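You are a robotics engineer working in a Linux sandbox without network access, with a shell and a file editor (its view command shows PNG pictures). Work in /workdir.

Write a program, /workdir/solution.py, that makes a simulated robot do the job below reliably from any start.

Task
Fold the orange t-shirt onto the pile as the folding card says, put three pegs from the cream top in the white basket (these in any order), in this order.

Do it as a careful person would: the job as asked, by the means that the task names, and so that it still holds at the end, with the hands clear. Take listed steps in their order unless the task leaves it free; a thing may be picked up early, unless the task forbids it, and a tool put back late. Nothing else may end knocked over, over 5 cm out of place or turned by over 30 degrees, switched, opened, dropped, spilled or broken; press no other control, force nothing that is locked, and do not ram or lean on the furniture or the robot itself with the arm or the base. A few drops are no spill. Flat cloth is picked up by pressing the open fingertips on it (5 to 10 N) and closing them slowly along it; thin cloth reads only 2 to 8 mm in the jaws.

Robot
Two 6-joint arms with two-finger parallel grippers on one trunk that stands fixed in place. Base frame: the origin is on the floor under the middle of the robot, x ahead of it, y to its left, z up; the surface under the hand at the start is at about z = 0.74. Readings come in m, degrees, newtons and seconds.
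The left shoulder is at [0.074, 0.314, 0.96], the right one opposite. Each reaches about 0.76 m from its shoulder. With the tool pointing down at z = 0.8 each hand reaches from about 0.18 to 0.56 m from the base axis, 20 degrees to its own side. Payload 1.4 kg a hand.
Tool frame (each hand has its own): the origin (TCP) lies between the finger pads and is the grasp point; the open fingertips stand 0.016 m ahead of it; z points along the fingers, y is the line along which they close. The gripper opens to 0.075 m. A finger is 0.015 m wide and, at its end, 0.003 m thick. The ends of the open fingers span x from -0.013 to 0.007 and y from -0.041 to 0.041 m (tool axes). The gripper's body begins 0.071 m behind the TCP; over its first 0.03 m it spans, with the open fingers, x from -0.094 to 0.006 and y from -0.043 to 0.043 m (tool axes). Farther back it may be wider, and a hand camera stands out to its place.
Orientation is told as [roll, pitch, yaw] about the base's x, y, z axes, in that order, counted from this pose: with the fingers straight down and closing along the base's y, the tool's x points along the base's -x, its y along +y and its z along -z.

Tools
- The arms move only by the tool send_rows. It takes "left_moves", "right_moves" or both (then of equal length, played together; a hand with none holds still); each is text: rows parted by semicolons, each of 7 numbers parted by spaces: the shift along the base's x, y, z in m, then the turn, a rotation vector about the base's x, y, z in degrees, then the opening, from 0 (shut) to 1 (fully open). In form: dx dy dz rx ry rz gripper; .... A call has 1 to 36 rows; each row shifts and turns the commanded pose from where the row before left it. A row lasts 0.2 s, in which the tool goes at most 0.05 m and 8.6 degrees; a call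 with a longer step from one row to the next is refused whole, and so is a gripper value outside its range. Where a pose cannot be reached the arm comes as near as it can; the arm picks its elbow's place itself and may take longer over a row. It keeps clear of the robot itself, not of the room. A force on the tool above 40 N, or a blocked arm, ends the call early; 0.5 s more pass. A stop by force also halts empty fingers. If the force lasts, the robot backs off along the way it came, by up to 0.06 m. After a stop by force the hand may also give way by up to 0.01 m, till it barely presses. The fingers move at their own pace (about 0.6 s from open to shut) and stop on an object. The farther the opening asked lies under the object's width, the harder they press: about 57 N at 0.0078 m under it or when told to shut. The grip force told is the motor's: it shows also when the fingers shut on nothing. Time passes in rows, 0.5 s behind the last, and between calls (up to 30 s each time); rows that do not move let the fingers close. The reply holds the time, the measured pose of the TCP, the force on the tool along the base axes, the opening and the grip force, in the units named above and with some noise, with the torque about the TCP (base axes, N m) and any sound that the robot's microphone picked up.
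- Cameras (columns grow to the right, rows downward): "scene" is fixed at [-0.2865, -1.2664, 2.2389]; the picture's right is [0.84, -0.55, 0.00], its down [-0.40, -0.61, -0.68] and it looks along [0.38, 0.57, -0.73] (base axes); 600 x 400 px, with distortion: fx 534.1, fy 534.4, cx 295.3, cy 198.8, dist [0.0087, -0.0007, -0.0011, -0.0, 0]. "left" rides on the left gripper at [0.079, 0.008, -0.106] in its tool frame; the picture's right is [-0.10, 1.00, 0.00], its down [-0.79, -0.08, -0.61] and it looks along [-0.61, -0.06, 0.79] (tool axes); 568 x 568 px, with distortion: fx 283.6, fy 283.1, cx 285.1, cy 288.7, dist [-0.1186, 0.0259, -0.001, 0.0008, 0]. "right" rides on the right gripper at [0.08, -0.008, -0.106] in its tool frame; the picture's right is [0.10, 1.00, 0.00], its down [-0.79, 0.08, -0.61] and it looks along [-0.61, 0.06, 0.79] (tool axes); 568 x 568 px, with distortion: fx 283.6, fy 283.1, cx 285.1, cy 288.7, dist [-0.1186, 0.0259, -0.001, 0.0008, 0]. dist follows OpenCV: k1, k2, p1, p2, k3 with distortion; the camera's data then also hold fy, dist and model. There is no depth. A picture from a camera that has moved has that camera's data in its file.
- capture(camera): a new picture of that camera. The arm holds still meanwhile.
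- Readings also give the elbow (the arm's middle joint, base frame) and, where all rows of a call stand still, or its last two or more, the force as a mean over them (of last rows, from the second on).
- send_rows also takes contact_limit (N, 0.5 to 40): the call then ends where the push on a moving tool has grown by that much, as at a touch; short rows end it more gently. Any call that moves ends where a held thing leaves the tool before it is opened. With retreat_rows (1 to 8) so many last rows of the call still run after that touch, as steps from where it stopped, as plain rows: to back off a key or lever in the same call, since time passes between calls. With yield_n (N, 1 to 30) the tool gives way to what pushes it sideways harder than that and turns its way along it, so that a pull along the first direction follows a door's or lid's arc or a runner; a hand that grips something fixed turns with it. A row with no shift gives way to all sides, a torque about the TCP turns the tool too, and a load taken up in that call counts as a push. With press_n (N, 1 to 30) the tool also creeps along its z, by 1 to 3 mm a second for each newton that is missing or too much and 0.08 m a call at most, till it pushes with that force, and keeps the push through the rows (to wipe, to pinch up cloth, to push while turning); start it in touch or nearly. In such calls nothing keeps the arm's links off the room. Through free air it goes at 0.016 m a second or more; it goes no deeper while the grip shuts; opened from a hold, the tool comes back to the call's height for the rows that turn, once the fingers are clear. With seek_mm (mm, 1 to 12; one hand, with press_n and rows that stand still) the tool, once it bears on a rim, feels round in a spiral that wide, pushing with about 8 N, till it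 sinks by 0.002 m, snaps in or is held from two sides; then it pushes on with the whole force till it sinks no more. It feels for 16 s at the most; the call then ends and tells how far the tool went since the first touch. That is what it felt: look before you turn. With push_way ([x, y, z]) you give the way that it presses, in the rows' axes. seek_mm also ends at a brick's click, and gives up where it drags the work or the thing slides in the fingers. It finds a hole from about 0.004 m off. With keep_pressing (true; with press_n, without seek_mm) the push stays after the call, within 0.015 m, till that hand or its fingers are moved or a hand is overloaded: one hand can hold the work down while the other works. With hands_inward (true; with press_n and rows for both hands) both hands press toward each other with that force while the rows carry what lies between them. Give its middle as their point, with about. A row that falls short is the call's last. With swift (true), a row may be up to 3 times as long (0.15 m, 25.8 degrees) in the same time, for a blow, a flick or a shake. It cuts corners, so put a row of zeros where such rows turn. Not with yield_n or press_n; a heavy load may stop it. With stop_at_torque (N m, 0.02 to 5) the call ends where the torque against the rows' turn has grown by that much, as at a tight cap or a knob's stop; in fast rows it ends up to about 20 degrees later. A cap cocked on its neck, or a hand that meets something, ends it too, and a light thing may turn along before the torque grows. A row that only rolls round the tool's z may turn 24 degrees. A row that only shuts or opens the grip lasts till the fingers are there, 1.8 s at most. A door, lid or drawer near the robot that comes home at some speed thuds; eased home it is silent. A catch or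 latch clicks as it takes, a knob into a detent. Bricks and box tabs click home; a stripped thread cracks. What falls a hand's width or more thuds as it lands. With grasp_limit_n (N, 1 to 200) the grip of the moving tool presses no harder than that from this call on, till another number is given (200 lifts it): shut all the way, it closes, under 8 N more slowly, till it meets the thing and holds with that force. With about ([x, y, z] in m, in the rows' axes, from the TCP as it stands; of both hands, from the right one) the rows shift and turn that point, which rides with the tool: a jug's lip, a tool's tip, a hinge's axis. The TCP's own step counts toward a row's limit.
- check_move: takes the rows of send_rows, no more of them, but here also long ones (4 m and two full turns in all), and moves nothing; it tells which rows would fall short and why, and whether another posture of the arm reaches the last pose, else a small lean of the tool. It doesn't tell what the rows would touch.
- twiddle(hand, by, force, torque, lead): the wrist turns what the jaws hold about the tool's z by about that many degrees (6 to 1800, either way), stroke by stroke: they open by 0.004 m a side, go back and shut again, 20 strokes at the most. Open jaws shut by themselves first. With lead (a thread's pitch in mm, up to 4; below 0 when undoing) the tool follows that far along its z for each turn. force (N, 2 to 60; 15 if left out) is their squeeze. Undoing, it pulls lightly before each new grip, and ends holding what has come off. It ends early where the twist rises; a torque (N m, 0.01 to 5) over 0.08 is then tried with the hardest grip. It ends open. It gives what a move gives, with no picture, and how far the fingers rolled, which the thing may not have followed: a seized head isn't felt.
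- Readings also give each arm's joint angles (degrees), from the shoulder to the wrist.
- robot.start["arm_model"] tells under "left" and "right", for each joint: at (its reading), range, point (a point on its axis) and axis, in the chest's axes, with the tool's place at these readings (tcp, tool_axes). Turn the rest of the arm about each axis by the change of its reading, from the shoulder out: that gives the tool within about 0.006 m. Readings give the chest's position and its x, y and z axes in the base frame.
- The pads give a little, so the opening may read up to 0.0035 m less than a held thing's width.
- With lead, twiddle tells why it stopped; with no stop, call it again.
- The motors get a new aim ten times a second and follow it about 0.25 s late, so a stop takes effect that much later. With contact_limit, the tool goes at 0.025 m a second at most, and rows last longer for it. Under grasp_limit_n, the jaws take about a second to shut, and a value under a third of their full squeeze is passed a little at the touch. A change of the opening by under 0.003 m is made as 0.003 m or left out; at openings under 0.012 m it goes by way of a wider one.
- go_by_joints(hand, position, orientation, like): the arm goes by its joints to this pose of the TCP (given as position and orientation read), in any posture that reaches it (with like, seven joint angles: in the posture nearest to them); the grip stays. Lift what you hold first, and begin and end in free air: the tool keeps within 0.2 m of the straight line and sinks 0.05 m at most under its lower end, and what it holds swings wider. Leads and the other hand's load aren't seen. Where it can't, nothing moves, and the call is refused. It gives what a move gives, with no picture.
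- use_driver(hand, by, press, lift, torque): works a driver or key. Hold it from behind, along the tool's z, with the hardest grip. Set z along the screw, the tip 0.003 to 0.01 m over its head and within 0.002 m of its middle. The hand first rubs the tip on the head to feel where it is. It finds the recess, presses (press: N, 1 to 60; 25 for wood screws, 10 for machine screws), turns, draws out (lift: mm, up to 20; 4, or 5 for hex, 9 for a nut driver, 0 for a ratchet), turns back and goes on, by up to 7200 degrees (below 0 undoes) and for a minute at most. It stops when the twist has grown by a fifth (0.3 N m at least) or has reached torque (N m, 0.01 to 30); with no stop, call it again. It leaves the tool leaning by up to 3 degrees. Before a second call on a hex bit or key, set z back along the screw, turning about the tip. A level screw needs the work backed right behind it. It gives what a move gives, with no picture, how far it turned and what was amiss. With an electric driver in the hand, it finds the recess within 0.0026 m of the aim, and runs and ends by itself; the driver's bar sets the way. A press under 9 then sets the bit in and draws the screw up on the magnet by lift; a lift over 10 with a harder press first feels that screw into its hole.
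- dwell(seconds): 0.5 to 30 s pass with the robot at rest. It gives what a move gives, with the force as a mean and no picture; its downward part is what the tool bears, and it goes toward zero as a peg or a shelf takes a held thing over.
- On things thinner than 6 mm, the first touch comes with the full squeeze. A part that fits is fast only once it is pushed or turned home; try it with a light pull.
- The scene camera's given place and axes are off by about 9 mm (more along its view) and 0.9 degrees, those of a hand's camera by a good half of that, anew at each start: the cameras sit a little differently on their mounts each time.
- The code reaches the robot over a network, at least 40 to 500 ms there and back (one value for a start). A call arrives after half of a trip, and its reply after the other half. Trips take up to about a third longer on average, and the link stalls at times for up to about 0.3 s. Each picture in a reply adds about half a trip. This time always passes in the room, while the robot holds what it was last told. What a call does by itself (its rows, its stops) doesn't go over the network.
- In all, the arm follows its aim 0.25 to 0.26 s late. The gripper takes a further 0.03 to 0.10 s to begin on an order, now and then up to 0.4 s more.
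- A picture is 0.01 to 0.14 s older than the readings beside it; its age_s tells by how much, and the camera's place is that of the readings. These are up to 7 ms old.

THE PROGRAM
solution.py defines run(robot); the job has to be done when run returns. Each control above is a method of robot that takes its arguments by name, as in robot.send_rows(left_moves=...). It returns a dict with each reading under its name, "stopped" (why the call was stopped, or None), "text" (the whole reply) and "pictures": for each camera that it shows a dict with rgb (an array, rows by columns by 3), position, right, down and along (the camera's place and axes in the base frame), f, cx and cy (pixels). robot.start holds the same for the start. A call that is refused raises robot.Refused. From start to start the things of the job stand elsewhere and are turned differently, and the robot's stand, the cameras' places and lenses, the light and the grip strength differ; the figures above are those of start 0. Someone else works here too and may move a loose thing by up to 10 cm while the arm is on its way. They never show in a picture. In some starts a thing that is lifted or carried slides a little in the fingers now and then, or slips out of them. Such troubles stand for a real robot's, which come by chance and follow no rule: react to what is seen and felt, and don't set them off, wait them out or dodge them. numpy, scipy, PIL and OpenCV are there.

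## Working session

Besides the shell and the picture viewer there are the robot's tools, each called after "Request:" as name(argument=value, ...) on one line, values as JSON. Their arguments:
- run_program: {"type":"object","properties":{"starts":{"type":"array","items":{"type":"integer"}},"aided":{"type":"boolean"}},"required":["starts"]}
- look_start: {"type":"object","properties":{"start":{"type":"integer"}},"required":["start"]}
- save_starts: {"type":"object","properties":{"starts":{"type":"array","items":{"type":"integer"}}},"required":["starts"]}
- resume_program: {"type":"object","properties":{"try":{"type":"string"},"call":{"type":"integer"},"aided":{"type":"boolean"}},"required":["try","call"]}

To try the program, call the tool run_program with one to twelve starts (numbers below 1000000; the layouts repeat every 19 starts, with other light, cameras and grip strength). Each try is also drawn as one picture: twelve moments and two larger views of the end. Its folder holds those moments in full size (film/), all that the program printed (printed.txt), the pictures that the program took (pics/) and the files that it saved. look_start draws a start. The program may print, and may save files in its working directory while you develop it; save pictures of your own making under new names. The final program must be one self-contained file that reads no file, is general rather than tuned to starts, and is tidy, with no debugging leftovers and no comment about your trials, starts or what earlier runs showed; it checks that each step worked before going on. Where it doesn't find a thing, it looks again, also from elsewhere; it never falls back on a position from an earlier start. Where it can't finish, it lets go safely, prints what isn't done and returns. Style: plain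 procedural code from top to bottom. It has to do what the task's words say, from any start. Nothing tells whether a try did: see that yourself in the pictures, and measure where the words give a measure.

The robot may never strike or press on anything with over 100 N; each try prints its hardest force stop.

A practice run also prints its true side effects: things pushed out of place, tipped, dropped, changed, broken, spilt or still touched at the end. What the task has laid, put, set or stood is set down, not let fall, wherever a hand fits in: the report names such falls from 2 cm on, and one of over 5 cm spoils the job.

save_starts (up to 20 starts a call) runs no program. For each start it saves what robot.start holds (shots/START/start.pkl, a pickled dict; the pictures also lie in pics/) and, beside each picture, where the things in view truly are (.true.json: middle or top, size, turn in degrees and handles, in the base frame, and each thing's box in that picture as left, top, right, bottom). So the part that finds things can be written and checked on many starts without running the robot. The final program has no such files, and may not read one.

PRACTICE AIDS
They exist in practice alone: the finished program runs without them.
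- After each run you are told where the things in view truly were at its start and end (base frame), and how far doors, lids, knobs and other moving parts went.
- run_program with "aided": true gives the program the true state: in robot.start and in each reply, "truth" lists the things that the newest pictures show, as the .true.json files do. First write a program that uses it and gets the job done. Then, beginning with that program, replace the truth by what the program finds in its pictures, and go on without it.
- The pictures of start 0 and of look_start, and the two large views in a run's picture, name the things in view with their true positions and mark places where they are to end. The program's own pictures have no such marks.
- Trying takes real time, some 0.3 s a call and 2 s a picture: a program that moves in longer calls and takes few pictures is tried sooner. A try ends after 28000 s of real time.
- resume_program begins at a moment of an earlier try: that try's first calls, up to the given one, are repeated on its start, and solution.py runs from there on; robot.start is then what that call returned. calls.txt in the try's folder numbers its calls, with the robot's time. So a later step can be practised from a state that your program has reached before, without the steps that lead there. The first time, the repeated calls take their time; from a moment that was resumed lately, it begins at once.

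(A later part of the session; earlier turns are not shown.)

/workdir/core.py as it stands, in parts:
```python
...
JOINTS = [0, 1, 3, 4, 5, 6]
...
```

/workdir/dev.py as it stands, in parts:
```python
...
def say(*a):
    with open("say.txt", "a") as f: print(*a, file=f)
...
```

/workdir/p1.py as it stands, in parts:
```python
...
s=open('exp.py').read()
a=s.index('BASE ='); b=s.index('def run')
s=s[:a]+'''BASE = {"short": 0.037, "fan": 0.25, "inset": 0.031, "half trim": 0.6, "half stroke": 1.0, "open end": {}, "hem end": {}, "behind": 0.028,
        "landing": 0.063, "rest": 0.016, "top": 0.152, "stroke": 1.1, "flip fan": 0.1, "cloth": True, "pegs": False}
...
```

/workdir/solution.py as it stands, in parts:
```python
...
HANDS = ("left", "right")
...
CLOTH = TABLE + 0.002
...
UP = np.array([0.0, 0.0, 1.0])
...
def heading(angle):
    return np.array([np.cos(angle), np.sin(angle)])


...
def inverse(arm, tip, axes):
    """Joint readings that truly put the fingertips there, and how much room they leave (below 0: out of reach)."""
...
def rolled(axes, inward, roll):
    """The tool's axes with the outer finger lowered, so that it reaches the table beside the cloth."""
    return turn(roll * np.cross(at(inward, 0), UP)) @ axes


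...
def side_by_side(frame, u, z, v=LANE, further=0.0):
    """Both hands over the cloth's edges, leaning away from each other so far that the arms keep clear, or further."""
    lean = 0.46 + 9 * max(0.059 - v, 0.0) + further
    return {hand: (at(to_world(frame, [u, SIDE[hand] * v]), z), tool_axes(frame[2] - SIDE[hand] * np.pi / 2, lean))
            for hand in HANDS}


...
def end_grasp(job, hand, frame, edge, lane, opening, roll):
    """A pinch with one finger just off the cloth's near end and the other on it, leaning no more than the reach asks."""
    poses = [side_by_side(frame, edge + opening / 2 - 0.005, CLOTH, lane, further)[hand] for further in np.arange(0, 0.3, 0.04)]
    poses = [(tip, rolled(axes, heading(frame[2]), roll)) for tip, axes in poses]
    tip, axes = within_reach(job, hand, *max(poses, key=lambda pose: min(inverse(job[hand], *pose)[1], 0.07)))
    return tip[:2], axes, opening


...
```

View /workdir/v/a.png

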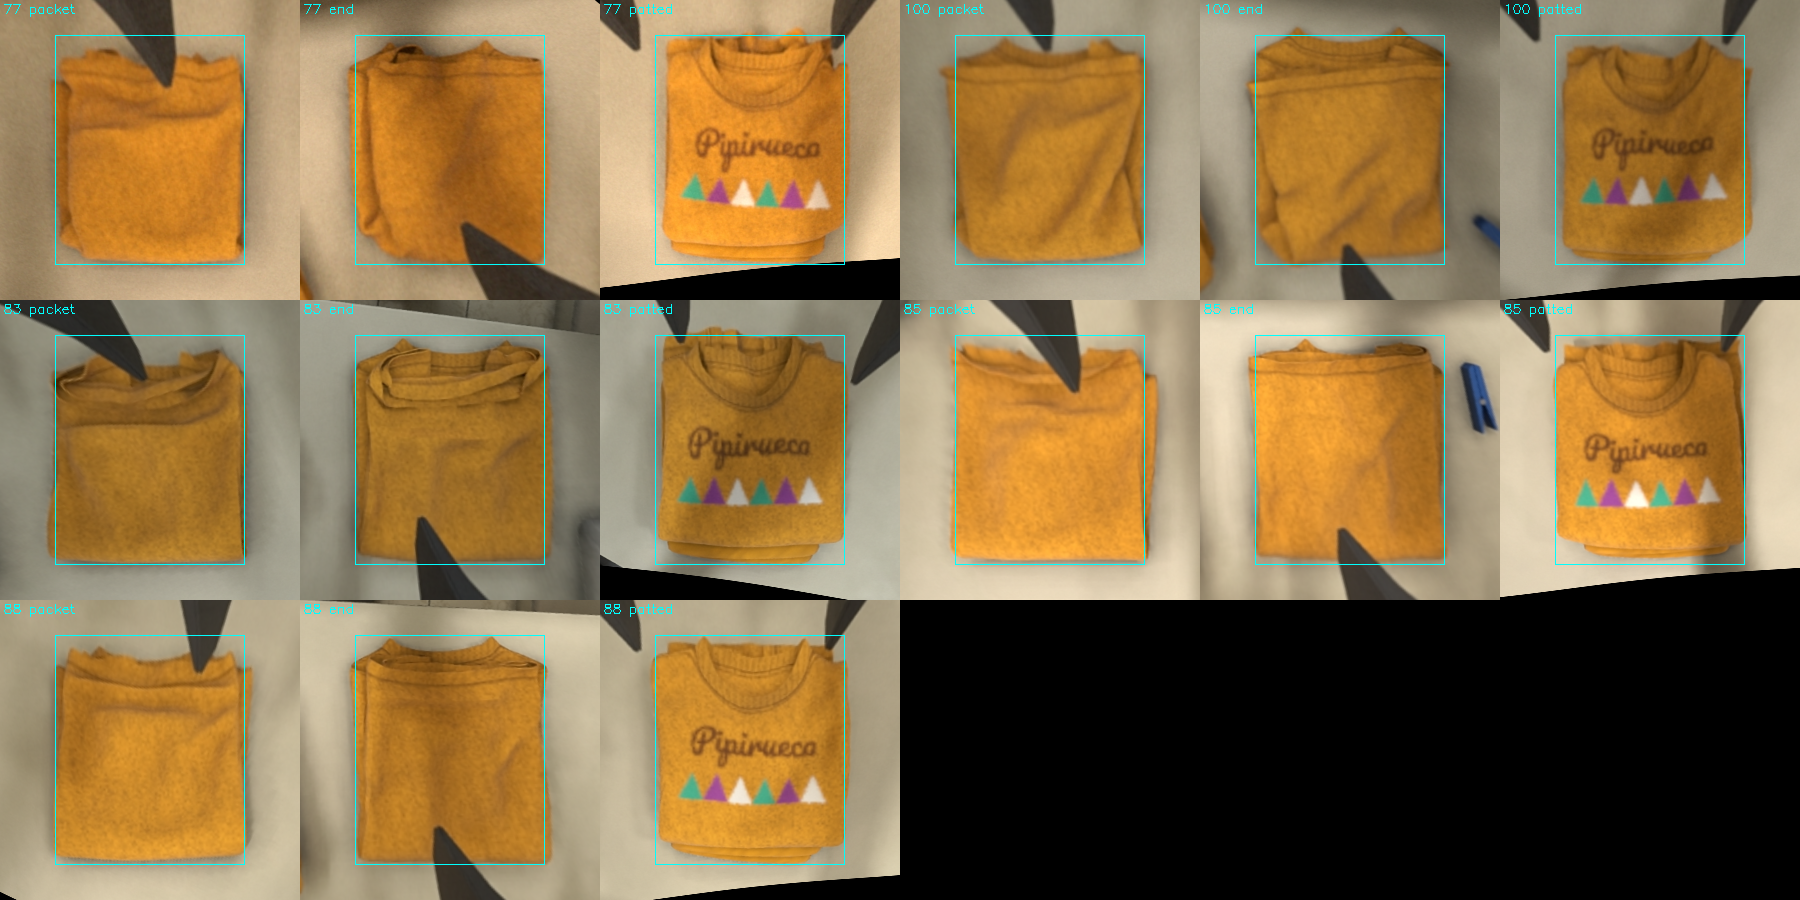

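```bash
cd /workdir && awk '/^MARK turned/,0' runs/030_start86/say.txt | grep -E '^  #' | head -8 | cut -c1-520; python3 - <<'EOF'
import pickle,numpy as np
L=pickle.load(open('/workdir/runs/030_start86/log.pkl','rb'))
print(L[72][2]['text'][-900:]); print(L[72][1]); print(L[73][2]['text'][-600:])
for k in (69,72,73,74):
    print(k,L[k][0],L[k][2].get('left_joint angles'),L[k][2].get('right_joint angles'))
EOF
grep -n "^  #4[6-9] \|^  #50 " runs/030_start86/say.txt | cut -c1-330
```

```text
  #72 send_rows [] t=118.9 wall=866 stop=None | l [0.2898, -0.1158, 0.8544] F[0.1, -0.9, 2.5] w0.0512 0.1 | r [0.3173, -0.3015, 0.8647] F[1.4, 1.5, 1.4] w0.052 0.1 right hand out of reach, approached as far as the arm can: row 14 (row 14: joint 3 at its end (1 is at the shoulder); short by 0.017 m and 6.0 degrees)
  #73 send_rows [] t=120.4 wall=868 stop=None | l [0.2851, -0.1159, 0.844] F[0.8, -0.4, 1.9] w0.0512 0.1 | r [0.3161, -0.3016, 0.8586] F[-0.7, 0.9, 1.7] w0.052 0.0 right hand out of reach, approached as far as the arm can: row 2 (row 2: joint 3 at its end (1 is at the shoulder); short by 0.013 m and 7.0 degrees)
  #74 send_rows [] t=121.2 wall=869 stop=None | l [0.2862, -0.1153, 0.8443] F[0.8, 0.5, -0.7] w0.0512 0.1 | r [0.3161, -0.3016, 0.8585] F[-0.7, 0.7, 1.8] w0.052 0.2 right hand out of reach, approached as far as the arm can: row 1 (row 1: joint 3 at its end (1 is at the shoulder); short by 0.014 m and 7.0 degrees)
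  #75 send_rows [] t=122.8 wall=871 stop=None | l [0.263, -0.1337, 0.7935] F[0.1, 0.1, 1.1] w0.044 0.1 | r [0.3009, -0.3063, 0.7992] F[-1.8, 2.5, 1.0] w0.0438 0.1 right hand out of reach, approached as far as the arm can: row 4 (row 4: joint 6 at its end (1 is at the shoulder); short by 0.012 m and 5.0 degrees)
  #76 send_rows [] t=124.8 wall=885 stop=None | l [0.2492, -0.1145, 0.7643] F[0.0, 0.7, 3.4] w0.02 0.3 | r [0.2714, -0.3024, 0.7756] F[0.4, -0.1, 2.3] w0.0208 0.0
  #77 send_rows ['grasp_limit_n'] t=130.4 wall=931 stop=None | l [0.2486, -0.1141, 0.7638] F[-0.6, -0.2, 5.5] w0.0002 0.1 | r [0.2716, -0.3025, 0.7758] F[0.2, 1.9, 1.9] w0.0 38.7
  #78 send_rows [] t=131.8 wall=946 stop=None | l [0.2583, -0.1212, 0.7712] F[0.8, -0.8, -2.4] w0.0528 0.1 | r [0.2999, -0.3061, 0.7943] F[-0.6, -0.8, -1.9] w0.053 0.0
  #79 send_rows [] t=132.7 wall=953 stop=None | l [0.2623, -0.1304, 0.7859] F[-0.9, -0.4, -2.8] w0.0528 0.1 | r [0.3, -0.3061, 0.7944] F[0.0, -1.4, -2.3] w0.053 0.0 right hand out of reach, approached as far as the arm can: row 1 (row 1: joint 3, 6 at its end (1 is at the shoulder); short by 0.007 m and 6.0 degrees)
on: [-1.5, -25.8, -47.4]
left_force: [0.1, -0.9, 2.5]
left_moment: [0.04, 0.06, 0.02]
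left_width: 0.0512
left_gripper_force: 0.1
left_joint angles: [61.5, 35.4, 0.0, 88.1, 31.1, 94.6, 12.8]
left_elbow: [0.1422, 0.1479, 1.1749]
right_position: [0.3173, -0.3015, 0.8647]
right_orientation: [-49.5, -15.6, 92.2]
right_force: [1.4, 1.5, 1.4]
right_moment: [0.01, 0.06, -0.04]
right_width: 0.052
right_gripper_force: 0.1
right_joint angles: [3.1, -34.4, 0.0, 174.8, -11.1, 80.6, -77.5]
right_elbow: [-0.0692, -0.307, 1.1779]
right hand out of reach, approached as far as the arm can: row 14 (row 14: joint 3 at its end (1 is at the shoulder); short by 0.017 m and 6.0 degrees)
left joints allow a turn about the tool's z of: [130.0, -100.0]
right joints allow a turn about the tool's z of: [200.0, 0.0]
chest position: [0.0001, -0.0, 0.9599]
chest axes: [[1.0, 0.0, 0.0], [0.0, 1.0, 0.0], [0.0, 0.0, 1.0]]
{'left_moves': '-0.00133 -0.00925 -0.00914 -0.39433 -2.94972 -5.33366 0.97825; -0.00478 -0.00575 -0.00899 -0.15513 -1.26498 -3.49907 0.95649; -0.00478 -0.00574 -0.00898 -0.15495 -1.26835 -3.49696 0.93474; -0.00477 -0.00572 -0.00898 -0.15475 -1.27175 -3.49489 0.91298; -0.00477 -0.00570 -0.00898 -0.15453 -1.27516 -3.49288 0.89123; -0.00476 -0.00569 -0.00897 -0.15428 -1.27860 -3.49093 0.86947; -0.00475 -0.00567 -0.00897 -0.15400 -1.28206 -3.48904 0.84772; -0.00474 -0.00565 -0.00897 -0.15370 -1.28556 -3.48722 0.82596; -0.00473 -0.00563 -0.00897 -0.15337 -1.28909 -3.48547 0.80421; -0.00496 -0.00523 -0.01187 0.15847 -1.08381 -3.48708 0.78246; -0.00534 -0.00453 -0.01531 0.52367 -0.84270 -3.49599 0.76070; -0.00519 -0.00465 -0.01300 0.25750 -0.98821 -3.50626 0.73895; -0.00510 -0.00550 -0.00904 -0.25025 -1.13521 -3.56124 0.71719; -0.00548 -0.00570 -0.00906 -0.32468 -1.01374 -3.62748 0.69544; -0.00568 -0.00578 -0.00908 -0.36614 -0.95775 -3.66648 0.67368; -0.00469 -0.00525 -0.00906 -0.21698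 -1.26641 -3.51034 0.65193; -0.00466 -0.00524 -0.00906 -0.21627 -1.26870 -3.50969 0.63018; -0.00463 -0.00523 -0.00906 -0.21555 -1.27102 -3.50911 0.60842; -0.00460 -0.00523 -0.00906 -0.21481 -1.27337 -3.50860 0.58667; -0.00003 0.00003 -0.00438 -0.00064 0.00017 0.00910 0.58667; -0.00003 0.00003 -0.00438 -0.00064 0.00017 0.00910 0.58667; -0.00003 0.00003 -0.00438 -0.00064 0.00017 0.00910 0.58667; -0.00003 0.00003 -0.00438 -0.00064 0.00017 0.00910 0.58667; -0.00003 0.00003 -0.00438 -0.00064 0.00017 0.00910 0.58667', 'right_moves': '-0.00197 0.00305 -0.01096 -2.11463 -4.45816 6.27905 0.97825; -0.00275 0.00094 -0.00887 -2.13337 -3.58922 5.85732 0.95649; -0.00282 0.00085 -0.00887 -2.13840 -3.59783 5.85151 0.93474; -0.00289 0.00075 -0.00888 -2.14504 -3.60646 5.84556 0.91298; -0.00294 0.00063 -0.00888 -2.15381 -3.61510 5.83950 0.89123; -0.00298 0.00049 -0.00887 -2.16537 -3.62370 5.83339 0.86947; -0.00301 0.00034 -0.00887 -2.18058 -3.63213 5.82728 0.84772; -0.00307 0.00247 -0.00938 -1.53081 -3.56841 6.25386 0.82596; -0.00300 -0.00001 -0.00884 -2.21580 -3.73351 5.82129 0.80421; -0.00297 -0.00207 -0.00882 -2.26135 -3.73563 5.41455 0.78246; -0.00294 -0.00043 -0.00882 -2.31694 -3.73487 5.80726 0.76070; -0.00288 -0.00070 -0.00886 -2.37098 -3.73588 5.80026 0.73895; -0.00276 -0.00099 -0.00899 -2.43713 -3.72608 5.79368 0.71719; -0.00583 -0.00126 -0.01622 -2.38910 -2.00223 5.82235 0.69544; -0.00258 -0.00138 -0.01008 -2.24143 -3.66923 5.84499 0.67368; -0.00293 -0.00156 -0.01185 -2.25703 -3.63139 5.82427 0.65193; 0.00060 -0.00306 -0.01155 -2.61114 -4.40194 5.78489 0.63018; -0.00505 -0.00105 -0.01470 -1.78520 -2.51967 5.72617 0.60842; 0.00173 -0.00511 -0.00385 -3.11187 -4.84785 5.64296 0.58667; -0.00018 -0.00040 -0.00345 0.52347 7.42400 -0.92661 0.58667; -0.00055 0.00088 -0.00126 -0.04613 6.19877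 -0.12860 0.58667; -0.00102 0.00128 -0.00216 -0.04631 6.21202 -0.11002 0.58667; -0.00122 0.00141 -0.00299 -0.05067 6.22838 -0.09452 0.58667; -0.00132 0.00142 -0.00361 -0.05880 6.24521 -0.08127 0.58667'}
5.7, 91.9]
right_force: [-0.7, 0.9, 1.7]
right_moment: [0.04, 0.08, -0.04]
right_width: 0.052
right_gripper_force: 0.0
right_joint angles: [2.8, -32.3, 0.0, 174.8, -12.0, 80.3, -77.6]
right_elbow: [-0.0609, -0.3063, 1.183]
right hand out of reach, approached as far as the arm can: row 2 (row 2: joint 3 at its end (1 is at the shoulder); short by 0.013 m and 7.0 degrees)
left joints allow a turn about the tool's z of: [130.0, -110.0]
right joints allow a turn about the tool's z of: [60.0, 0.0]
chest position: [0.0001, -0.0, 0.9599]
chest axes: [[1.0, 0.0, 0.0], [0.0, 1.0, 0.0], [0.0, 0.0, 1.0]]
69 send_rows [45.8, 40.7, 0.0, 48.8, 80.8, 93.5, 48.4] [-1.3, 11.5, 0.0, 92.3, 73.6, 88.4, -1.8]
72 send_rows [61.5, 35.4, 0.0, 88.1, 31.1, 94.6, 12.8] [3.1, -34.4, 0.0, 174.8, -11.1, 80.6, -77.5]
73 send_rows [62.1, 36.7, 0.0, 88.2, 30.8, 94.7, 12.5] [2.8, -32.3, 0.0, 174.8, -12.0, 80.3, -77.6]
74 send_rows [61.9, 36.6, 0.0, 88.1, 30.9, 94.7, 12.6] [2.8, -32.3, 0.0, 174.9, -12.0, 80.3, -77.6]
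54:  #46 send_rows [] t=67.9 wall=492 stop=None | l [0.5648, 0.0293, 0.7588] F[5.7, -1.4, 11.7] w0.036 0.1 | r [0.4847, -0.312, 0.7566] F[-0.6, 0.4, 8.3] w0.0358 0.0
56:  #47 send_rows ['grasp_limit_n'] t=69.5 wall=514 stop=None | l [0.5571, 0.0268, 0.7587] F[-0.4, 0.3, 10.0] w0.0016 50.5 | r [0.484, -0.3117, 0.7564] F[-0.5, 1.2, 11.7] w0.0032 47.9
58:  #48 send_rows [] t=72.8 wall=575 stop=stopped in row 9 (left hand): the held thing left the tool; the commanded pose is now the measured one | l [0.4311, 0.0211, 0.8326] F[0.2, 0.3, -0.3] w0.0 38.2 | r [0.4232, -0.3089, 0.7942] F[1.1, 0.2, -0.1] w0.0032 48.4 stopped in row 9 (left hand): the held thing left the tool; the co
59:  #49 send_rows [] t=74.9 wall=599 stop=None | l [0.3328, 0.0186, 0.7739] F[-4.0, 4.3, 0.6] w0.0 38.8 | r [0.3944, -0.3114, 0.7671] F[-0.4, 0.6, 2.9] w0.0032 47.8
61:  #50 send_rows [] t=77.1 wall=620 stop=None | l [0.2871, 0.0133, 0.8159] F[1.5, -0.4, -1.0] w0.022 0.1 | r [0.3528, -0.3109, 0.8113] F[0.1, 0.3, -1.3] w0.0222 0.1
```

```bash
cd /workdir && python3 - <<'EOF'
import pickle,numpy as np,re
import solution as s
from solution import *
s.say=lambda *a:None
np.set_printoptions(precision=1,suppress=True,linewidth=200)
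L=pickle.load(open('/workdir/runs/030_start86/log.pkl','rb'))
n,job,e=pickle.load(open('/workdir/runs/030_start86/mark_turned.pkl','rb'))
for h in HANDS: print(h,np.degrees(job[h]['range']).tolist(),np.degrees(job[h]['offsets']))
for k in list(range(75,86))+[126,142]:
    r=L[k][2]; print(k,r.get('right_joint angles'),r.get('right_position'),re.findall(r'\(row .*',r['text'])[:1],(r['stopped'] or '')[:90])
f=e['shirt']; print(f*1000)
for fur in (0,.1,.2,.28):
  tip,ax=side_by_side(f,0.018,CLOTH,0.06,fur)['right']; ax=rolled(ax,heading(f[2]),.06)
  print(fur,[ (np.degrees(inverse(job['right'],tip+z*UP,ax)[0])) for z in (0,.04,.18)])
print(end_grasp(job,'right',f,0.001,0.06,0.044,0.06))
EOF
grep -c "approached as far" runs/02[5-9]*/say.txt runs/030*/say.txt | grep -v ":0"; grep -h "approached as far" runs/02[5-9]*/say.txt runs/030_start{77,100,83,85,88}/say.txt | sed -E 's/send_rows.*\| r[^|]*w[0-9.]+ [0-9.]+//; s/send_rows.*w[0-9.]+ [0-9.]+ //' | cut -c1-200 | head -20
```

```text
left [[-148.0, 173.0], [-88.0, 118.00000000000001], [2.0, 175.0], [-88.0, 88.0], [2.0, 178.0], [-118.00000000000001, 118.00000000000001]] [ 0.3  0.5 -0.1  1.9 -1.6 -2.5]
right [[-148.0, 173.0], [-88.0, 118.00000000000001], [2.0, 175.0], [-88.0, 88.0], [2.0, 178.0], [-118.00000000000001, 118.00000000000001]] [ 0.4 -0.7  1.6  0.4  1.2  0.7]
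75 [-16.5, -5.3, 0.0, 172.8, -15.2, 55.2, -116.1] [0.3009, -0.3063, 0.7992] ['(row 4: joint 6 at its end (1 is at the shoulder); short by 0.012 m and 5.0 degrees)'] 
76 [-17.9, -0.8, 0.0, 175.0, -15.0, 55.3, -117.1] [0.2714, -0.3024, 0.7756] [] 
77 [-18.1, -0.8, 0.0, 175.1, -15.0, 55.1, -117.4] [0.2716, -0.3025, 0.7758] [] 
78 [-17.6, -1.9, 0.0, 173.9, -19.7, 53.8, -117.4] [0.2999, -0.3061, 0.7943] [] 
79 [-17.6, -1.9, 0.0, 173.8, -19.7, 53.8, -117.4] [0.3, -0.3061, 0.7944] ['(row 1: joint 3, 6 at its end (1 is at the shoulder); short by 0.007 m and 6.0 degrees)'] 
80 [-18.1, -2.0, 0.0, 174.7, -23.8, 52.5, -117.5] [0.3078, -0.3072, 0.8026] ['(row 1: joint 3, 6 at its end (1 is at the shoulder); short by 0.006 m and 5.0 degrees)'] 
81 [-18.1, -2.0, 0.0, 174.7, -24.4, 52.4, -117.5] [0.309, -0.3071, 0.8036] ['(row 1: joint 3, 6 at its end (1 is at the shoulder); short by 0.011 m and 4.0 degrees)'] 
82 [-17.9, -2.0, 0.0, 174.7, -24.4, 52.4, -117.5] [0.3091, -0.3065, 0.8038] ['(row 1: joint 3, 6 at its end (1 is at the shoulder); short by 0.007 m and 5.0 degrees)'] 
83 [-18.0, -2.0, 0.0, 174.7, -24.4, 52.4, -117.5] [0.309, -0.3066, 0.8037] ['(row 1: joint 3, 6 at its end (1 is at the shoulder); short by 0.007 m and 5.0 degrees)'] 
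84 [-17.7, -2.3, 0.0, 174.7, -24.3, 52.5, -117.4] [0.3096, -0.3059, 0.8042] ['(row 1: joint 3, 6 at its end (1 is at the shoulder); short by 0.007 m and 5.0 degrees)'] 
85 [-17.4, -2.7, 0.0, 174.7, -23.0, 52.5, -117.4] [0.307, -0.3038, 0.803] ['(row 1: joint 3, 6 at its end (1 is at the shoulder); short by 0.011 m and 6.0 degrees)'] 
126 [-16.7, -4.8, 0.0, 174.8, -9.5, 56.6, -116.6] [0.2646, -0.3004, 0.7775] ['(row 1: joint 3, 6 at its end (1 is at the shoulder); short by 0.007 m and 6.0 degrees)'] stopped in row 2 (right hand): the arm was blocked (arm near the robot's body); the comman
142 [-14.9, -7.1, 0.0, 174.8, -9.2, 57.2, -117.1] [0.2708, -0.2968, 0.7839] [] stopped in row 1 (right hand): the arm was blocked (hand on the robot's body); the command
[ 264.4 -210.5  370.9]
0 [array([  -1.9,   22.3,  136.3,   28.3,   63.3, -116. ]), array([  -1.9,   14.4,  133.9,   38.6,   63.3, -116. ]), array([  -1.9,   -1. ,  114.6,   73.3,   63.3, -116. ])]
0.1 [array([  -5.6,   25.7,  133. ,   33.3,   58.9, -121.5]), array([  -5.6,   17.9,  130.9,   43.1,   58.9, -121.5]), array([  -5.6,    2.3,  112.7,   76.9,   58.9, -121.5])]
0.2 [array([  -8.9,   29.7,  129.2,   38.9,   55.1, -127.3]), array([  -8.9,   22.1,  127.5,   48.1,   55.1, -127.3]), array([  -8.9,    6.1,  110.7,   80.9,   55.1, -127.3])]
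0.28 [array([ -11.4,   33.3,  125.8,   43.9,   52.4, -132.1]), array([ -11.3,   25.9,  124.6,   52.5,   52.4, -132.1]), array([ -11.3,    9.5,  109.1,   84.4,   52.4, -132. ])]
(array([ 0.3, -0.3]), array([[ 0.6, -0.8,  0.4],
       [-0.8, -0.3,  0.5],
       [-0.3, -0.6, -0.8]]), 0.044)
runs/025_start39/say.txt:1
runs/025_start59/say.txt:1
runs/025_start66/say.txt:5
runs/026_start53/say.txt:8
runs/029_start91/say.txt:4
runs/030_start100/say.txt:6
runs/030_start77/say.txt:1
runs/030_start85/say.txt:7
runs/030_start86/say.txt:80
  #36  left hand out of reach, approached as far as the arm can: row 4 (row 4: the arm would meet the robot's body; short by 0.006 m and 1.0 degrees)
  #36  left hand out of reach, approached as far as the arm can: row 4 (row 4: the arm would meet the robot's body; short by 0.005 m and 1.0 degrees)
  #63  left hand out of reach, approached as far as the arm can: row 3 (row 3: the arm would meet the other arm; short by 0.019 m and 2.0 degrees)
  #64  left hand out of reach, approached as far as the arm can: row 1 (row 1: the arm would meet the other arm; short by 0.014 m and 2.0 degrees)
  #65  left hand out of reach, approached as far as the arm can: row 1 (row 1: the arm would meet the other arm; short by 0.016 m and 1.0 degrees)
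  #68  right hand out of reach, approached as far as the arm can: row 1 (row 1: the arm would meet the other arm; short by 0.014 m and 4.0 degrees)
  #69  right hand out of reach, approached as far as the arm can: row 3 (row 3: the arm would meet the other arm; short by 0.005 m and 1.0 degrees)
  #61  left hand out of reach, approached as far as the arm can: row 3 (row 3: the arm would meet the other arm; short by 0.014 m and 1.0 degrees) right hand out of reach, approached as far as the arm
  #62  right hand out of reach, approached as far as the arm can: row 1 (row 1: the arm would meet the other arm; short by 0.015 m and 3.0 degrees)
  #63  left hand out of reach, approached as far as the arm can: row 3 (row 3: the arm would meet the other arm; short by 0.011 m and 1.0 degrees) right hand out of reach, approached as far as the arm
  #66  right hand out of reach, approached as far as the arm can: row 1 (row 1: the arm would meet the other arm; short by 0.019 m and 5.0 degrees)
  #67  right hand out of reach, approached as far as the arm can: row 3 (row 3: the arm would meet the other arm; short by 0.01 m and 2.0 degrees)
  #68  left hand out of reach, approached as far as the arm can: row 1 (row 1: the arm would meet the other arm; short by 0.002 m and 4.0 degrees)
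  #69  right hand out of reach, approached as far as the arm can: row 1 (row 1: the arm would meet the other arm; short by 0.02 m and 4.0 degrees)
  #73  right hand out of reach, approached as far as the arm can: row 1 (row 1: the arm would meet the other arm; short by 0.014 m and 3.0 degrees)
  #60  left hand out of reach, approached as far as the arm can: row 4 (row 4: the arm would meet the other arm; short by 0.024 m and 2.0 degrees)
  #61  left hand out of reach, approached as far as the arm can: row 1 (row 1: the arm would meet the other arm; short by 0.017 m and 2.0 degrees)
  #62  left hand out of reach, approached as far as the arm can: row 1 (row 1: the arm would meet the other arm; short by 0.019 m and 2.0 degrees) right hand out of reach, approached as far as the arm
  #65  right hand out of reach, approached as far as the arm can: row 1 (row 1: the arm would meet the other arm; short by 0.015 m and 6.0 degrees)
  #36  left hand out of reach, approached as far as the arm can: row 4 (row 4: the arm would meet the robot's body; short by 0.004 m and 1.0 degrees)
```

```bash
cd /workdir && cat > t3.py <<'EOF'
import pickle,sys,numpy as np,re
from core import *
np.set_printoptions(precision=0,suppress=True,linewidth=220)
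for run in sys.argv[1:]:
    L=pickle.load(open(run+'/log.pkl','rb')); txt=open(run+'/say.txt').read()
    marks=[(int(n),t) for t,n in re.findall(r'MARK (\w+) call (\d+)',txt)]
    print(run, re.findall(r'folding place \S+ (\[.*?\])',txt), re.findall(r'END (\S{5})',txt))
    for k,(n,kw,r) in enumerate(L):
        m=re.findall(r'(left|right) hand out of reach[^(]*\(row (\d+): ([^;]*); short by (\S+)',r.get('text',''))
        if m or 'blocked' in (r.get('stopped') or ''):
            last=[(t,k-n) for n,t in marks if n<k][-1:]
            print('  ',k,last,[(a[0],b,c[-14:],d) for a,b,c,d in m] or r['stopped'][15:60],np.array(r['left_position'])*1000,np.array(r['right_position'])*1000,np.array(r['left_joint angles'])[JOINTS],np.array(r['right_joint angles'])[JOINTS])
EOF
python3 t3.py runs/025_start66 runs/026_start53 runs/029_start91 runs/030_start{100,85,77} | cut -c1-230
```

```text
runs/025_start66 ['[ 0.2418 -0.1386  0.15  ]'] ['[0.18']
   63 [('far', 6)] [('l', '3', ' the other arm', '0.019')] [ 316. -130.  849.] [ 506. -113.  853.] [50. 44. 79. 36. 73. 46.] [ 24.  42.  76.  42.  90. -15.]
   64 [('far', 7)] [('l', '1', ' the other arm', '0.014')] [ 312. -120.  852.] [ 499. -115.  852.] [50. 43. 79. 39. 74. 46.] [ 24.  42.  76.  44.  91. -12.]
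   65 [('far', 8)] [('l', '1', ' the other arm', '0.016')] [ 311. -116.  851.] [ 507. -109.  862.] [50. 43. 79. 40. 74. 46.] [ 25.  42.  74.  44.  91. -13.]
   68 [('turned', 1)] [('r', '1', ' the other arm', '0.014')] [ 313. -112.  860.] [ 508. -107.  873.] [50. 40. 81. 38. 75. 40.] [ 25.  39.  77.  41.  90. -15.]
   69 [('turned', 2)] [('r', '3', ' the other arm', '0.005')] [ 303. -102.  844.] [ 472. -121.  858.] [51. 40. 85. 36. 76. 34.] [ 24.  33.  91.  36.  87. -22.]
runs/026_start53 ['[ 0.2412 -0.1437  0.15  ]'] ['0.061', '0.063']
   61 [('far', 6)] [('l', '3', ' the other arm', '0.014'), ('r', '3', ' the other arm', '0.021')] [ 317. -119.  853.] [ 512. -107.  850.] [51. 44. 76. 42. 78. 41.] [ 24.  44.  73.  43.  88. -17.]
   62 [('far', 7)] [('r', '1', ' the other arm', '0.015')] [ 318. -126.  852.] [ 511. -105.  850.] [52. 44. 76. 40. 78. 41.] [ 24.  44.  73.  42.  88. -17.]
   63 [('far', 8)] [('l', '3', ' the other arm', '0.011'), ('r', '3', ' the other arm', '0.018')] [ 315. -119.  844.] [ 511. -108.  847.] [51. 45. 75. 42. 78. 41.] [ 24.  44.  73.  43.  88. -17.]
   66 [('turned', 1)] [('r', '1', ' the other arm', '0.019')] [ 314. -114.  848.] [ 505. -110.  849.] [52. 43. 77. 41. 79. 34.] [ 24.  43.  75.  43.  88. -17.]
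   67 [('turned', 2)] [('r', '3', ' the other arm', '0.01')] [ 307. -112.  838.] [ 481. -123.  846.] [53. 42. 81. 37. 80. 28.] [ 24.  35.  89.  35.  85. -25.]
   68 [('turned', 3)] [('l', '1', ' the other arm', '0.002')] [ 307. -112.  838.] [ 484. -120.  849.] [53. 42. 81. 37. 80. 28.] [ 24.  36.  88.  35.  85. -24.]
   69 [('turned', 4)] [('r', '1', ' the other arm', '0.02')] [ 302. -106.  830.] [ 474. -125.  838.] [54. 41. 86. 33. 80. 22.] [ 24.  35.  91.  34.  85. -25.]
   73 [('turned', 8)] [('r', '1', ' the other arm', '0.014')] [ 299. -101.  866.] [ 464. -129.  881.] [54. 36. 84. 38. 81. 16.] [ 23.  29.  91.  40.  84. -29.]
runs/029_start91 ['[ 0.2412 -0.1525  0.15  ]'] ['0.063', '0.063']
   60 [('far', 6)] [('l', '4', ' the other arm', '0.024')] [ 315. -125.  855.] [ 485. -135.  869.] [52. 45. 73. 44. 79. 41.] [ 22.  37.  80.  46.  90. -12.]
   61 [('far', 7)] [('l', '1', ' the other arm', '0.017')] [ 314. -112.  861.] [ 477. -141.  876.] [52. 44. 73. 48. 80. 42.] [ 22.  36.  81.  47.  90. -10.]
   62 [('far', 8)] [('l', '1', ' the other arm', '0.019'), ('r', '1', ' the other arm', '0.005')] [ 314. -110.  863.] [ 477. -141.  876.] [52. 44. 72. 48. 80. 42.] [ 22.  36.  81.  47.  90. -10.]
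   65 [('turned', 1)] [('r', '1', ' the other arm', '0.015')] [ 315. -110.  869.] [ 475. -142.  874.] [52. 41. 75. 46. 82. 37.] [ 22.  36.  82.  47.  90. -11.]
runs/030_start100 ['[ 0.2412 -0.1008  0.15  ]'] ['0.063', '0.063']
   68 [('far', 6)] [('l', '3', ' the other arm', '0.018')] [304. -64. 834.] [498. -67. 858.] [46. 39. 90. 39. 73. 37.] [ 28.  43.  74.  41.  88. -14.]
   69 [('far', 7)] [('l', '1', ' the other arm', '0.026'), ('r', '1', ' the other arm', '0.006')] [303. -63. 835.] [497. -68. 858.] [46. 39. 90. 39. 73. 37.] [ 29.  43.  74.  42.  88. -13.]
   70 [('far', 8)] [('l', '1', ' the other arm', '0.025')] [303. -63. 835.] [495. -69. 857.] [46. 39. 90. 39. 73. 37.] [ 29.  43.  74.  42.  89. -13.]
   73 [('turned', 1)] [('r', '1', ' the other arm', '0.019')] [304. -56. 837.] [494. -69. 857.] [47. 37. 91. 38. 74. 30.] [ 29.  43.  74.  42.  89. -13.]
   74 [('turned', 2)] [('r', '2', ' the other arm', '0.005')] [299. -52. 828.] [468. -83. 845.] [47. 37. 93. 36. 74. 27.] [ 29.  38.  86.  37.  87. -19.]
   75 [('turned', 3)] [('r', '1', ' the other arm', '0.011')] [296. -51. 829.] [467. -82. 846.] [48. 35. 96. 34. 74. 23.] [ 29.  36.  88.  35.  86. -20.]
   179 [('home', 10)] 12 (left hand): the arm was blocked; the comm [417. 427. 846.] [ 283. -443. 1003.] [-26.  15. 124.  12.  69. -27.] [-28.   6.  93.  80.  90. -28.]
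   180 [('home', 11)] 3 (left hand): the arm was blocked; the comma [416. 425. 847.] [ 283. -444. 1003.] [-25.  16. 121.  16.  70. -27.] [-28.   6.  93.  80.  90. -28.]
runs/030_start85 ['[ 0.2412 -0.1406  0.15  ]'] ['0.063', '0.063']
   58 [('far', 6)] [('l', '3', ' the other arm', '0.012')] [ 310. -123.  851.] [ 504. -116.  857.] [50. 44. 78. 40. 73. 46.] [ 24.  42.  75.  44.  90. -14.]
   59 [('far', 7)] [('l', '1', ' the other arm', '0.019')] [ 309. -120.  850.] [ 500. -117.  854.] [50. 44. 78. 40. 74. 46.] [ 24.  42.  76.  44.  90. -13.]
   60 [('far', 8)] [('l', '1', ' the other arm', '0.021')] [ 308. -120.  850.] [ 500. -117.  854.] [50. 44. 78. 41. 74. 46.] [ 24.  42.  76.  44.  91. -13.]
   63 [('turned', 1)] [('r', '1', ' the other arm', '0.015')] [ 309. -115.  856.] [ 500. -118.  860.] [51. 41. 80. 39. 75. 39.] [ 24.  40.  78.  42.  91. -14.]
   64 [('turned', 2)] [('r', '2', ' the other arm', '0.006')] [ 301. -112.  845.] [ 476. -127.  852.] [51. 41. 83. 37. 75. 37.] [ 24.  35.  88.  37.  88. -20.]
   65 [('turned', 3)] [('l', '1', ' the other arm', '0.003')] [ 302. -113.  845.] [ 481. -124.  857.] [51. 41. 83. 36. 75. 36.] [ 24.  35.  87.  37.  88. -19.]
   66 [('turned', 4)] [('r', '1', ' the other arm', '0.024')] [ 295. -105.  832.] [ 475. -126.  851.] [52. 41. 86. 34. 75. 30.] [ 24.  35.  89.  37.  88. -19.]
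runs/030_start77 ['[ 0.2412 -0.0788  0.15  ]'] ['0.059', '0.063']
   36 [('survey', 5)] [('l', '4', "e robot's body", '0.004')] [247. -30. 760.] [ 271. -373.  755.] [ 54.  35. 113.  29.  90. 105.] [-29.  16. 147.  14.  91.  70.]
```

```bash
cd /workdir && for r in runs/030_start{100,77,83,85,88}; do echo == $r; grep -hE '^laying place' $r/say.txt | cut -c1-150; awk '/^MARK patted/,/^HOME/' $r/say.txt | grep -E '^(push|PILE)' | sed -E 's/ rot \[[^]]*\]//g; s/^PILE (\[[^]]*\]) (\[[^]]*\]) [0-9]+ error (\[[^]]*\]).*stack/\n      at \1 moved \2 err \3 stack/; s/([0-9]\.[0-9]{2})[0-9]+ /\1 /g; s/array//' | tr '\n' ' ' | sed 's/push \[/\npush [/g; s/pushed r//g; s/  */ /g' | cut -c1-260; echo; done; grep -B3 -A3 "#140 " runs/030_start77/say.txt | cut -c1-250; grep -B8 -A8 "#179 " runs/030_start100/say.txt | cut -c1-200
```

```text
== runs/030_start100
laying place [ 0.425  -0.25    0.1312] [-0.0286  0.3642 -0.075 ] left reach 0.672 plan [ 0.1218 -0.0909  0.6795] strain 0.44
 at [ 0.45 -0.27 0.44 ] moved [ 4.64 -6.17 2.0168] err [ 8.27 -3.27 -6.0851] stack (([-3., 0.]), -3.0) 
push [ 0.11 -0.2491] [[0.0, 0.0], [0.0, 0.0]] [-1.3 -2.2 -4.8] -1.5 [4.6 3.5 7.9] 3.2 [ 6.3 5.7 10.8] 6.6 at [ 0.47 -0.38 0.0495] moved [ -11.98 -4.28 -142.3289] err [ 2.72 -5.69 19.3302] stack (([-0., 11.]), -1.0) 
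push [ 0.11 -0.2496] [[0.0, 0.0], [0.0, 0.0]] [ 0.2 2.4 -5.7] -1.5 [5.3 1.9 3.5] 2.7 [ 5.3 -0. -2.8] 0.9 at [ 0.45 -0.51 -0.3492] moved [ -9.27 -12.67 -147.16 ] err [ 0.22 -4.72 4.5696] stack (([-4., 6.]), -1.0) 
push [0.09 0.2091] [[0.0, 0.0], [0.0, 0.0]] [ 1.7 4. -5.4] -2.7 [-1.8 2.4 -5.5] -2.3 [-2. 3.4 -5.9] -1.7 at [ 0.42 -0.62 -0.1916] moved [ -9.24 -10.83 -49.5403] err [ 3.32 -4.74 -12.4071] stack (([-2., -1.]), -2.0) 

== runs/030_start77
laying place [ 0.425  -0.18    0.1314] [-0.0102  0.4064  0.45  ] left reach 0.625 plan [ 0.1355 -0.005   1.265 ] strain 0.26
 at [ 0.43 -0.19 0.2238] moved [ 3.88 -6.72 -21.1823] err [ 4.68 -8.24 -1.2488] stack (([2., 8.]), -3.0) 
push [ 0.13 -0.1466] [[0.0, 0.0], [inf, 0.0]] [-2.8 6.2 -3.8] -2.0 [-3.9 5.5 -6.7] -2.1 [-4.7 7.1 -7.4] -2.0 at [ 0.45 -0.33 0.1013] moved [-0.49 -1.52 2.9489] err [ 4.40 -6.16 -1.5185] stack (([1., 4.]), -3.0) 
push [ 0.13 -0.2069] [[0.0, 0.0], [0.0, 0.0]] [-1.7 1.4 -6.5] -2.1 [ 0.1 1.4 -7.7] 0.2 [3. 0.9 1.2] 1.2 at [ 0.45 -0.47 -0.0883] moved [-3.44 -7.02 -3.89 ] err [-0.25 -5.72 0.8118] stack (([-1., -5.]), -3.0) 
push [ 0.12 -0.2052] [[0.0, 0.0], [0.0, 0.0]] [-1.2 0.2 -5.8] -2.3 [5.7 5.3 4.5] 2.6 [ 3.2 1.7 -1.7] 1.3 at [ 0.43 -0.59 -0.2867] moved [ -3.29 -4.05 -14.2863] err [-3.82 -4.46 -5.5391] stack (([-2., -2.]), -2.0) 

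== runs/030_start83
laying place [ 0.44   -0.32    0.3884] [-0.1091  0.265   0.225 ] left reach 0.699 plan [0.0955 0.0669 0.9394] strain inf
 at [ 0.46 -0.33 0.4693] moved [ 5.24 -3.06 -35.1012] err [ 10.01 -1.03 -18.0175] stack (([ -4., -11.]), -4.0) 
push [ 0.13 -0.1858] [[0.0, 0.0], [0.0, 0.0]] [1.7 2.2 1.2] 2.6 [3.4 4.1 1.8] 2.6 [3.9 5.5 3.4] 1.9 at [ 0.51 -0.46 0.2523] moved [ -8.08 -7.99 -66.3665] err [ 8.11 -7.67 -8.1948] stack (([3., 0.]), -2.0) 
push [ 0.12 -0.03 ] [[0.0, 8.0], [0.0, 0.0]] [5.4 1.1 4. ] 2.5 [8.5 5.4 8.5] 3.2 [12.8 7.1 11.7] 5.4 at [ 0.55 -0.58 0.2068] moved [ 8.15 5.01 -50.5665] err [ 8.88 0.49 -1.2842] stack (([ 3., 12.]), 1.0) 

== runs/030_start85
laying place [ 0.41   -0.18    0.1295] [-0.0204  0.4581  0.225 ] left reach 0.614 plan [ 0.1146 -0.0301  0.4594] strain 0.2
 at [ 0.42 -0.18 0.0466] moved [ 6.68 -0.15 28.0785] err [ 5.85 5.74 -26.4363] stack (([-0., -5.]), -3.0) 
push [0.11 0.0311] [[0.0, 0.0], [inf, inf]] [-1.6 -0.3 -4.7] -1.1 [ 0.2 5.9 -6.5] -0.9 [ 0.3 4.5 -6.6] -1.9 at [ 0.42 -0.29 -0.0127] moved [ -2.41 14.34 -62.3659] err [ 7.11 5.55 -33.3852] stack (([-3., -7.]), -2.0) 
push [0.12 0.0939] [[0.0, 0.0], [inf, 0.0]] [-2. 2.1 -4.3] -2.4 [-2.8 3.2 -6.9] -2.1 [-0.7 5.3 -5.5] -1.5 at [ 0.42 -0.39 -0.0116] moved [ -3.69 12.72 -64.8311] err [ 4.82 3.55 -32.34 ] stack (([-3., -7.]), -2.0) 
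push [0.12 0.1378] [[0.0, 0.0], [inf, 0.0]] [-4.7 -1. -4.3] -2.2 [ 1.4 2.7 -3.4] -1.3 [-0.1 1.6 -3.9] -2.5 at [ 0.42 -0.51 0.0232] moved [ -3.23 8.42 -74.7834] err [ 1.84 3.36 -49.81 ] stack (([ 1., -5.]), -3.0) 
push [0.12 0.0219] [[0.0, 0.08], [0.0, 0.0]] [ 4.9 -1.3 3.6] 0.5 [5.1 2.1 3.9] 5.3 [8.8 1.2 7.4] 3.4 at [ 0.42 -0.64 0.0147] moved [ 0.91 0.80 -2.3562] err [ 5.14 0.17 28.9546] stack (([2., 6.]), 1.0) 

== runs/030_start88
laying place [ 0.425  -0.16    0.1957] [-0.0634  0.3853  0.225 ] left reach 0.604 plan [0.1301 0.0241 0.7366] strain 0.14
 at [ 0.43 -0.17 0.2287] moved [ 2.46 -3.94 -20.3929] err [ 2.03 -7.10 22.3633] stack (([1., 6.]), -3.0) 
push [ 0.12 -0.05 ] [[0.0, 0.0], [inf, 0.0]] [-1.7 2.6 -4.6] -2.0 [-1.2 5.2 -6.5] -1.0 [-1.8 3.8 -6.1] -1.6 at [ 0.46 -0.30 0.2085] moved [ 1.78 0.34 11.36 ] err [ 1.75 -6.91 2.17 ] stack (([2., 4.]), -3.0) 
push [ 0.12 -0.1394] [[0.0, 0.0], [0.0, 0.0]] [-0.3 0.3 -4.9] -2.3 [ 1.8 2.3 -6.5] -2.6 [ 3.7 3.2 -1. ] 0.3 at [ 0.48 -0.42 0.1184] moved [-3.09 -0.05 28.9031] err [-2.89 -6.47 16.74 ] stack (([ 1., -0.]), -3.0) 
push [ 0.12 -0.1464] [[0.0, 0.0], [0.0, 0.0]] [ 2.6 -0.5 0.1] -0.6 [2.5 2.7 4.5] 2.5 [4.8 2.5 2.6] 2.4 at [ 0.49 -0.55 0.00 ] moved [ 0.52 -3.10 15.6077] err [-5.06 -8.85 11.0596] stack (([-1., -3.]), -2.0) 

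push [ 0.1344 -0.1466] [[0.0, 0.0], [inf, 0.0]]
  #138 send_rows [] t=277.6 wall=1932 stop=None | r [0.4298, -0.0567, 0.8686] F[-2.6, -2.7, 0.3] w0.0749 0.1
  #139 send_rows [] t=279.2 wall=1933 stop=None | r [0.4278, -0.0581, 0.7784] F[0.4, -0.3, 0.3] w0.0749 0.1
  #140 send_rows [] t=280.6 wall=1939 stop=stopped in row 2 (right hand): the force on the tool passed its limit at 40 N (the readings are from after the stop); the commanded pose is now the measured one | r [0.4298, -0.0749, 0.7621] F[-2.2, -3.2, 0.
  #141 send_rows [] t=281.5 wall=1942 stop=None | r [0.4331, -0.0802, 0.7648] F[1.2, 3.8, -2.0] w0.0749 0.0
pushed r [-2.8  6.2 -3.8] rot [-0.3 -0.3 -0.6] -2.0
  #142 send_rows [] t=283.1 wall=1960 stop=None | r [0.455, -0.1478, 0.7617] F[4.1, 3.6, -2.1] w0.0749 0.1
HOME [ -27.7156  -11.3445 -399.8337] true [ -22.0168   -0.5122 -383.9724] ([-4.0, -12.0], -49, 37, 'top', 31)
MARK home call 169
  #170 send_rows [] t=330.8 wall=2181 stop=None | l [0.2735, 0.2329, 1.0142] F[0.0, -1.1, -1.7] w0.0749 0.0 | r [0.293, -0.6212, 1.0204] F[3.3, -3.3, 2.3] w0.0749 0.0
  #173 send_rows [] t=333.4 wall=2186 stop=None | l [0.4194, 0.3087, 0.9816] F[-4.2, -1.5, -2.9] w0.0749 0.0 | r [0.4364, -0.6941, 0.989] F[-5.2, 4.0, -2.1] w0.0749 0.1
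  #176 send_rows [] t=336.4 wall=2192 stop=None | l [0.6256, 0.2469, 0.8847] F[0.2, 0.9, 1.4] w0.0749 0.1
ROUND 0 [0.744  0.244  1.5708] 0.682053 [array([0.4486, 0.4395, 2.8212]), array([0.4516, 0.1464, 0.9839]), array([ 0.2444, -0.6057, -2.9769])] 3
  #178 send_rows [] t=340.4 wall=2198 stop=None | l [0.2649, 0.2136, 0.9965] F[3.3, 0.2, 0.3] w0.0749 0.0 | r [0.2835, -0.4428, 1.0031] F[2.0, -2.8, 1.7] w0.0749 0.0
peg grasp left [0.4486 0.4395 2.8212] 0.352897931329047
  #179 send_rows [] t=343.8 wall=2202 stop=stopped in row 12 (left hand): the arm was blocked; the commanded pose is now the measured one | l [0.4172, 0.4273, 0.846] F[-1.6, -0.4, -1.3] w0.0418 0.0
peg grasp left [0.4486 0.4395 2.8212] 0.9252553761106515
  #180 send_rows [] t=345.7 wall=2205 stop=stopped in row 3 (left hand): the arm was blocked; the commanded pose is now the measured one | l [0.4157, 0.4254, 0.8471] F[2.3, 1.0, 0.3] w0.0418 0.0
peg grasp left [0.4486 0.4395 2.8212] 1.3075115503469295
  #181 send_rows [] t=349.2 wall=2210 stop=None | l [0.4278, 0.4339, 0.8489] F[-3.3, -1.6, 0.2] w0.0418 0.1
peg seen [0.4539 0.4396 2.8107] [  5.3256   0.0869 -10.4329]
peg grasp left [0.4539 0.4396 2.8107] 1.3267085066181346
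  #183 send_rows [] t=352.9 wall=2218 stop=None | l [0.4271, 0.4341, 0.8176] F[0.5, 0.3, 1.9] w0.0418 0.0
  #184 send_rows [] t=354.0 wall=2219 stop=None | l [0.4235, 0.4331, 0.7777] F[-0.1, -0.2, 1.3] w0.0418 0.0
```

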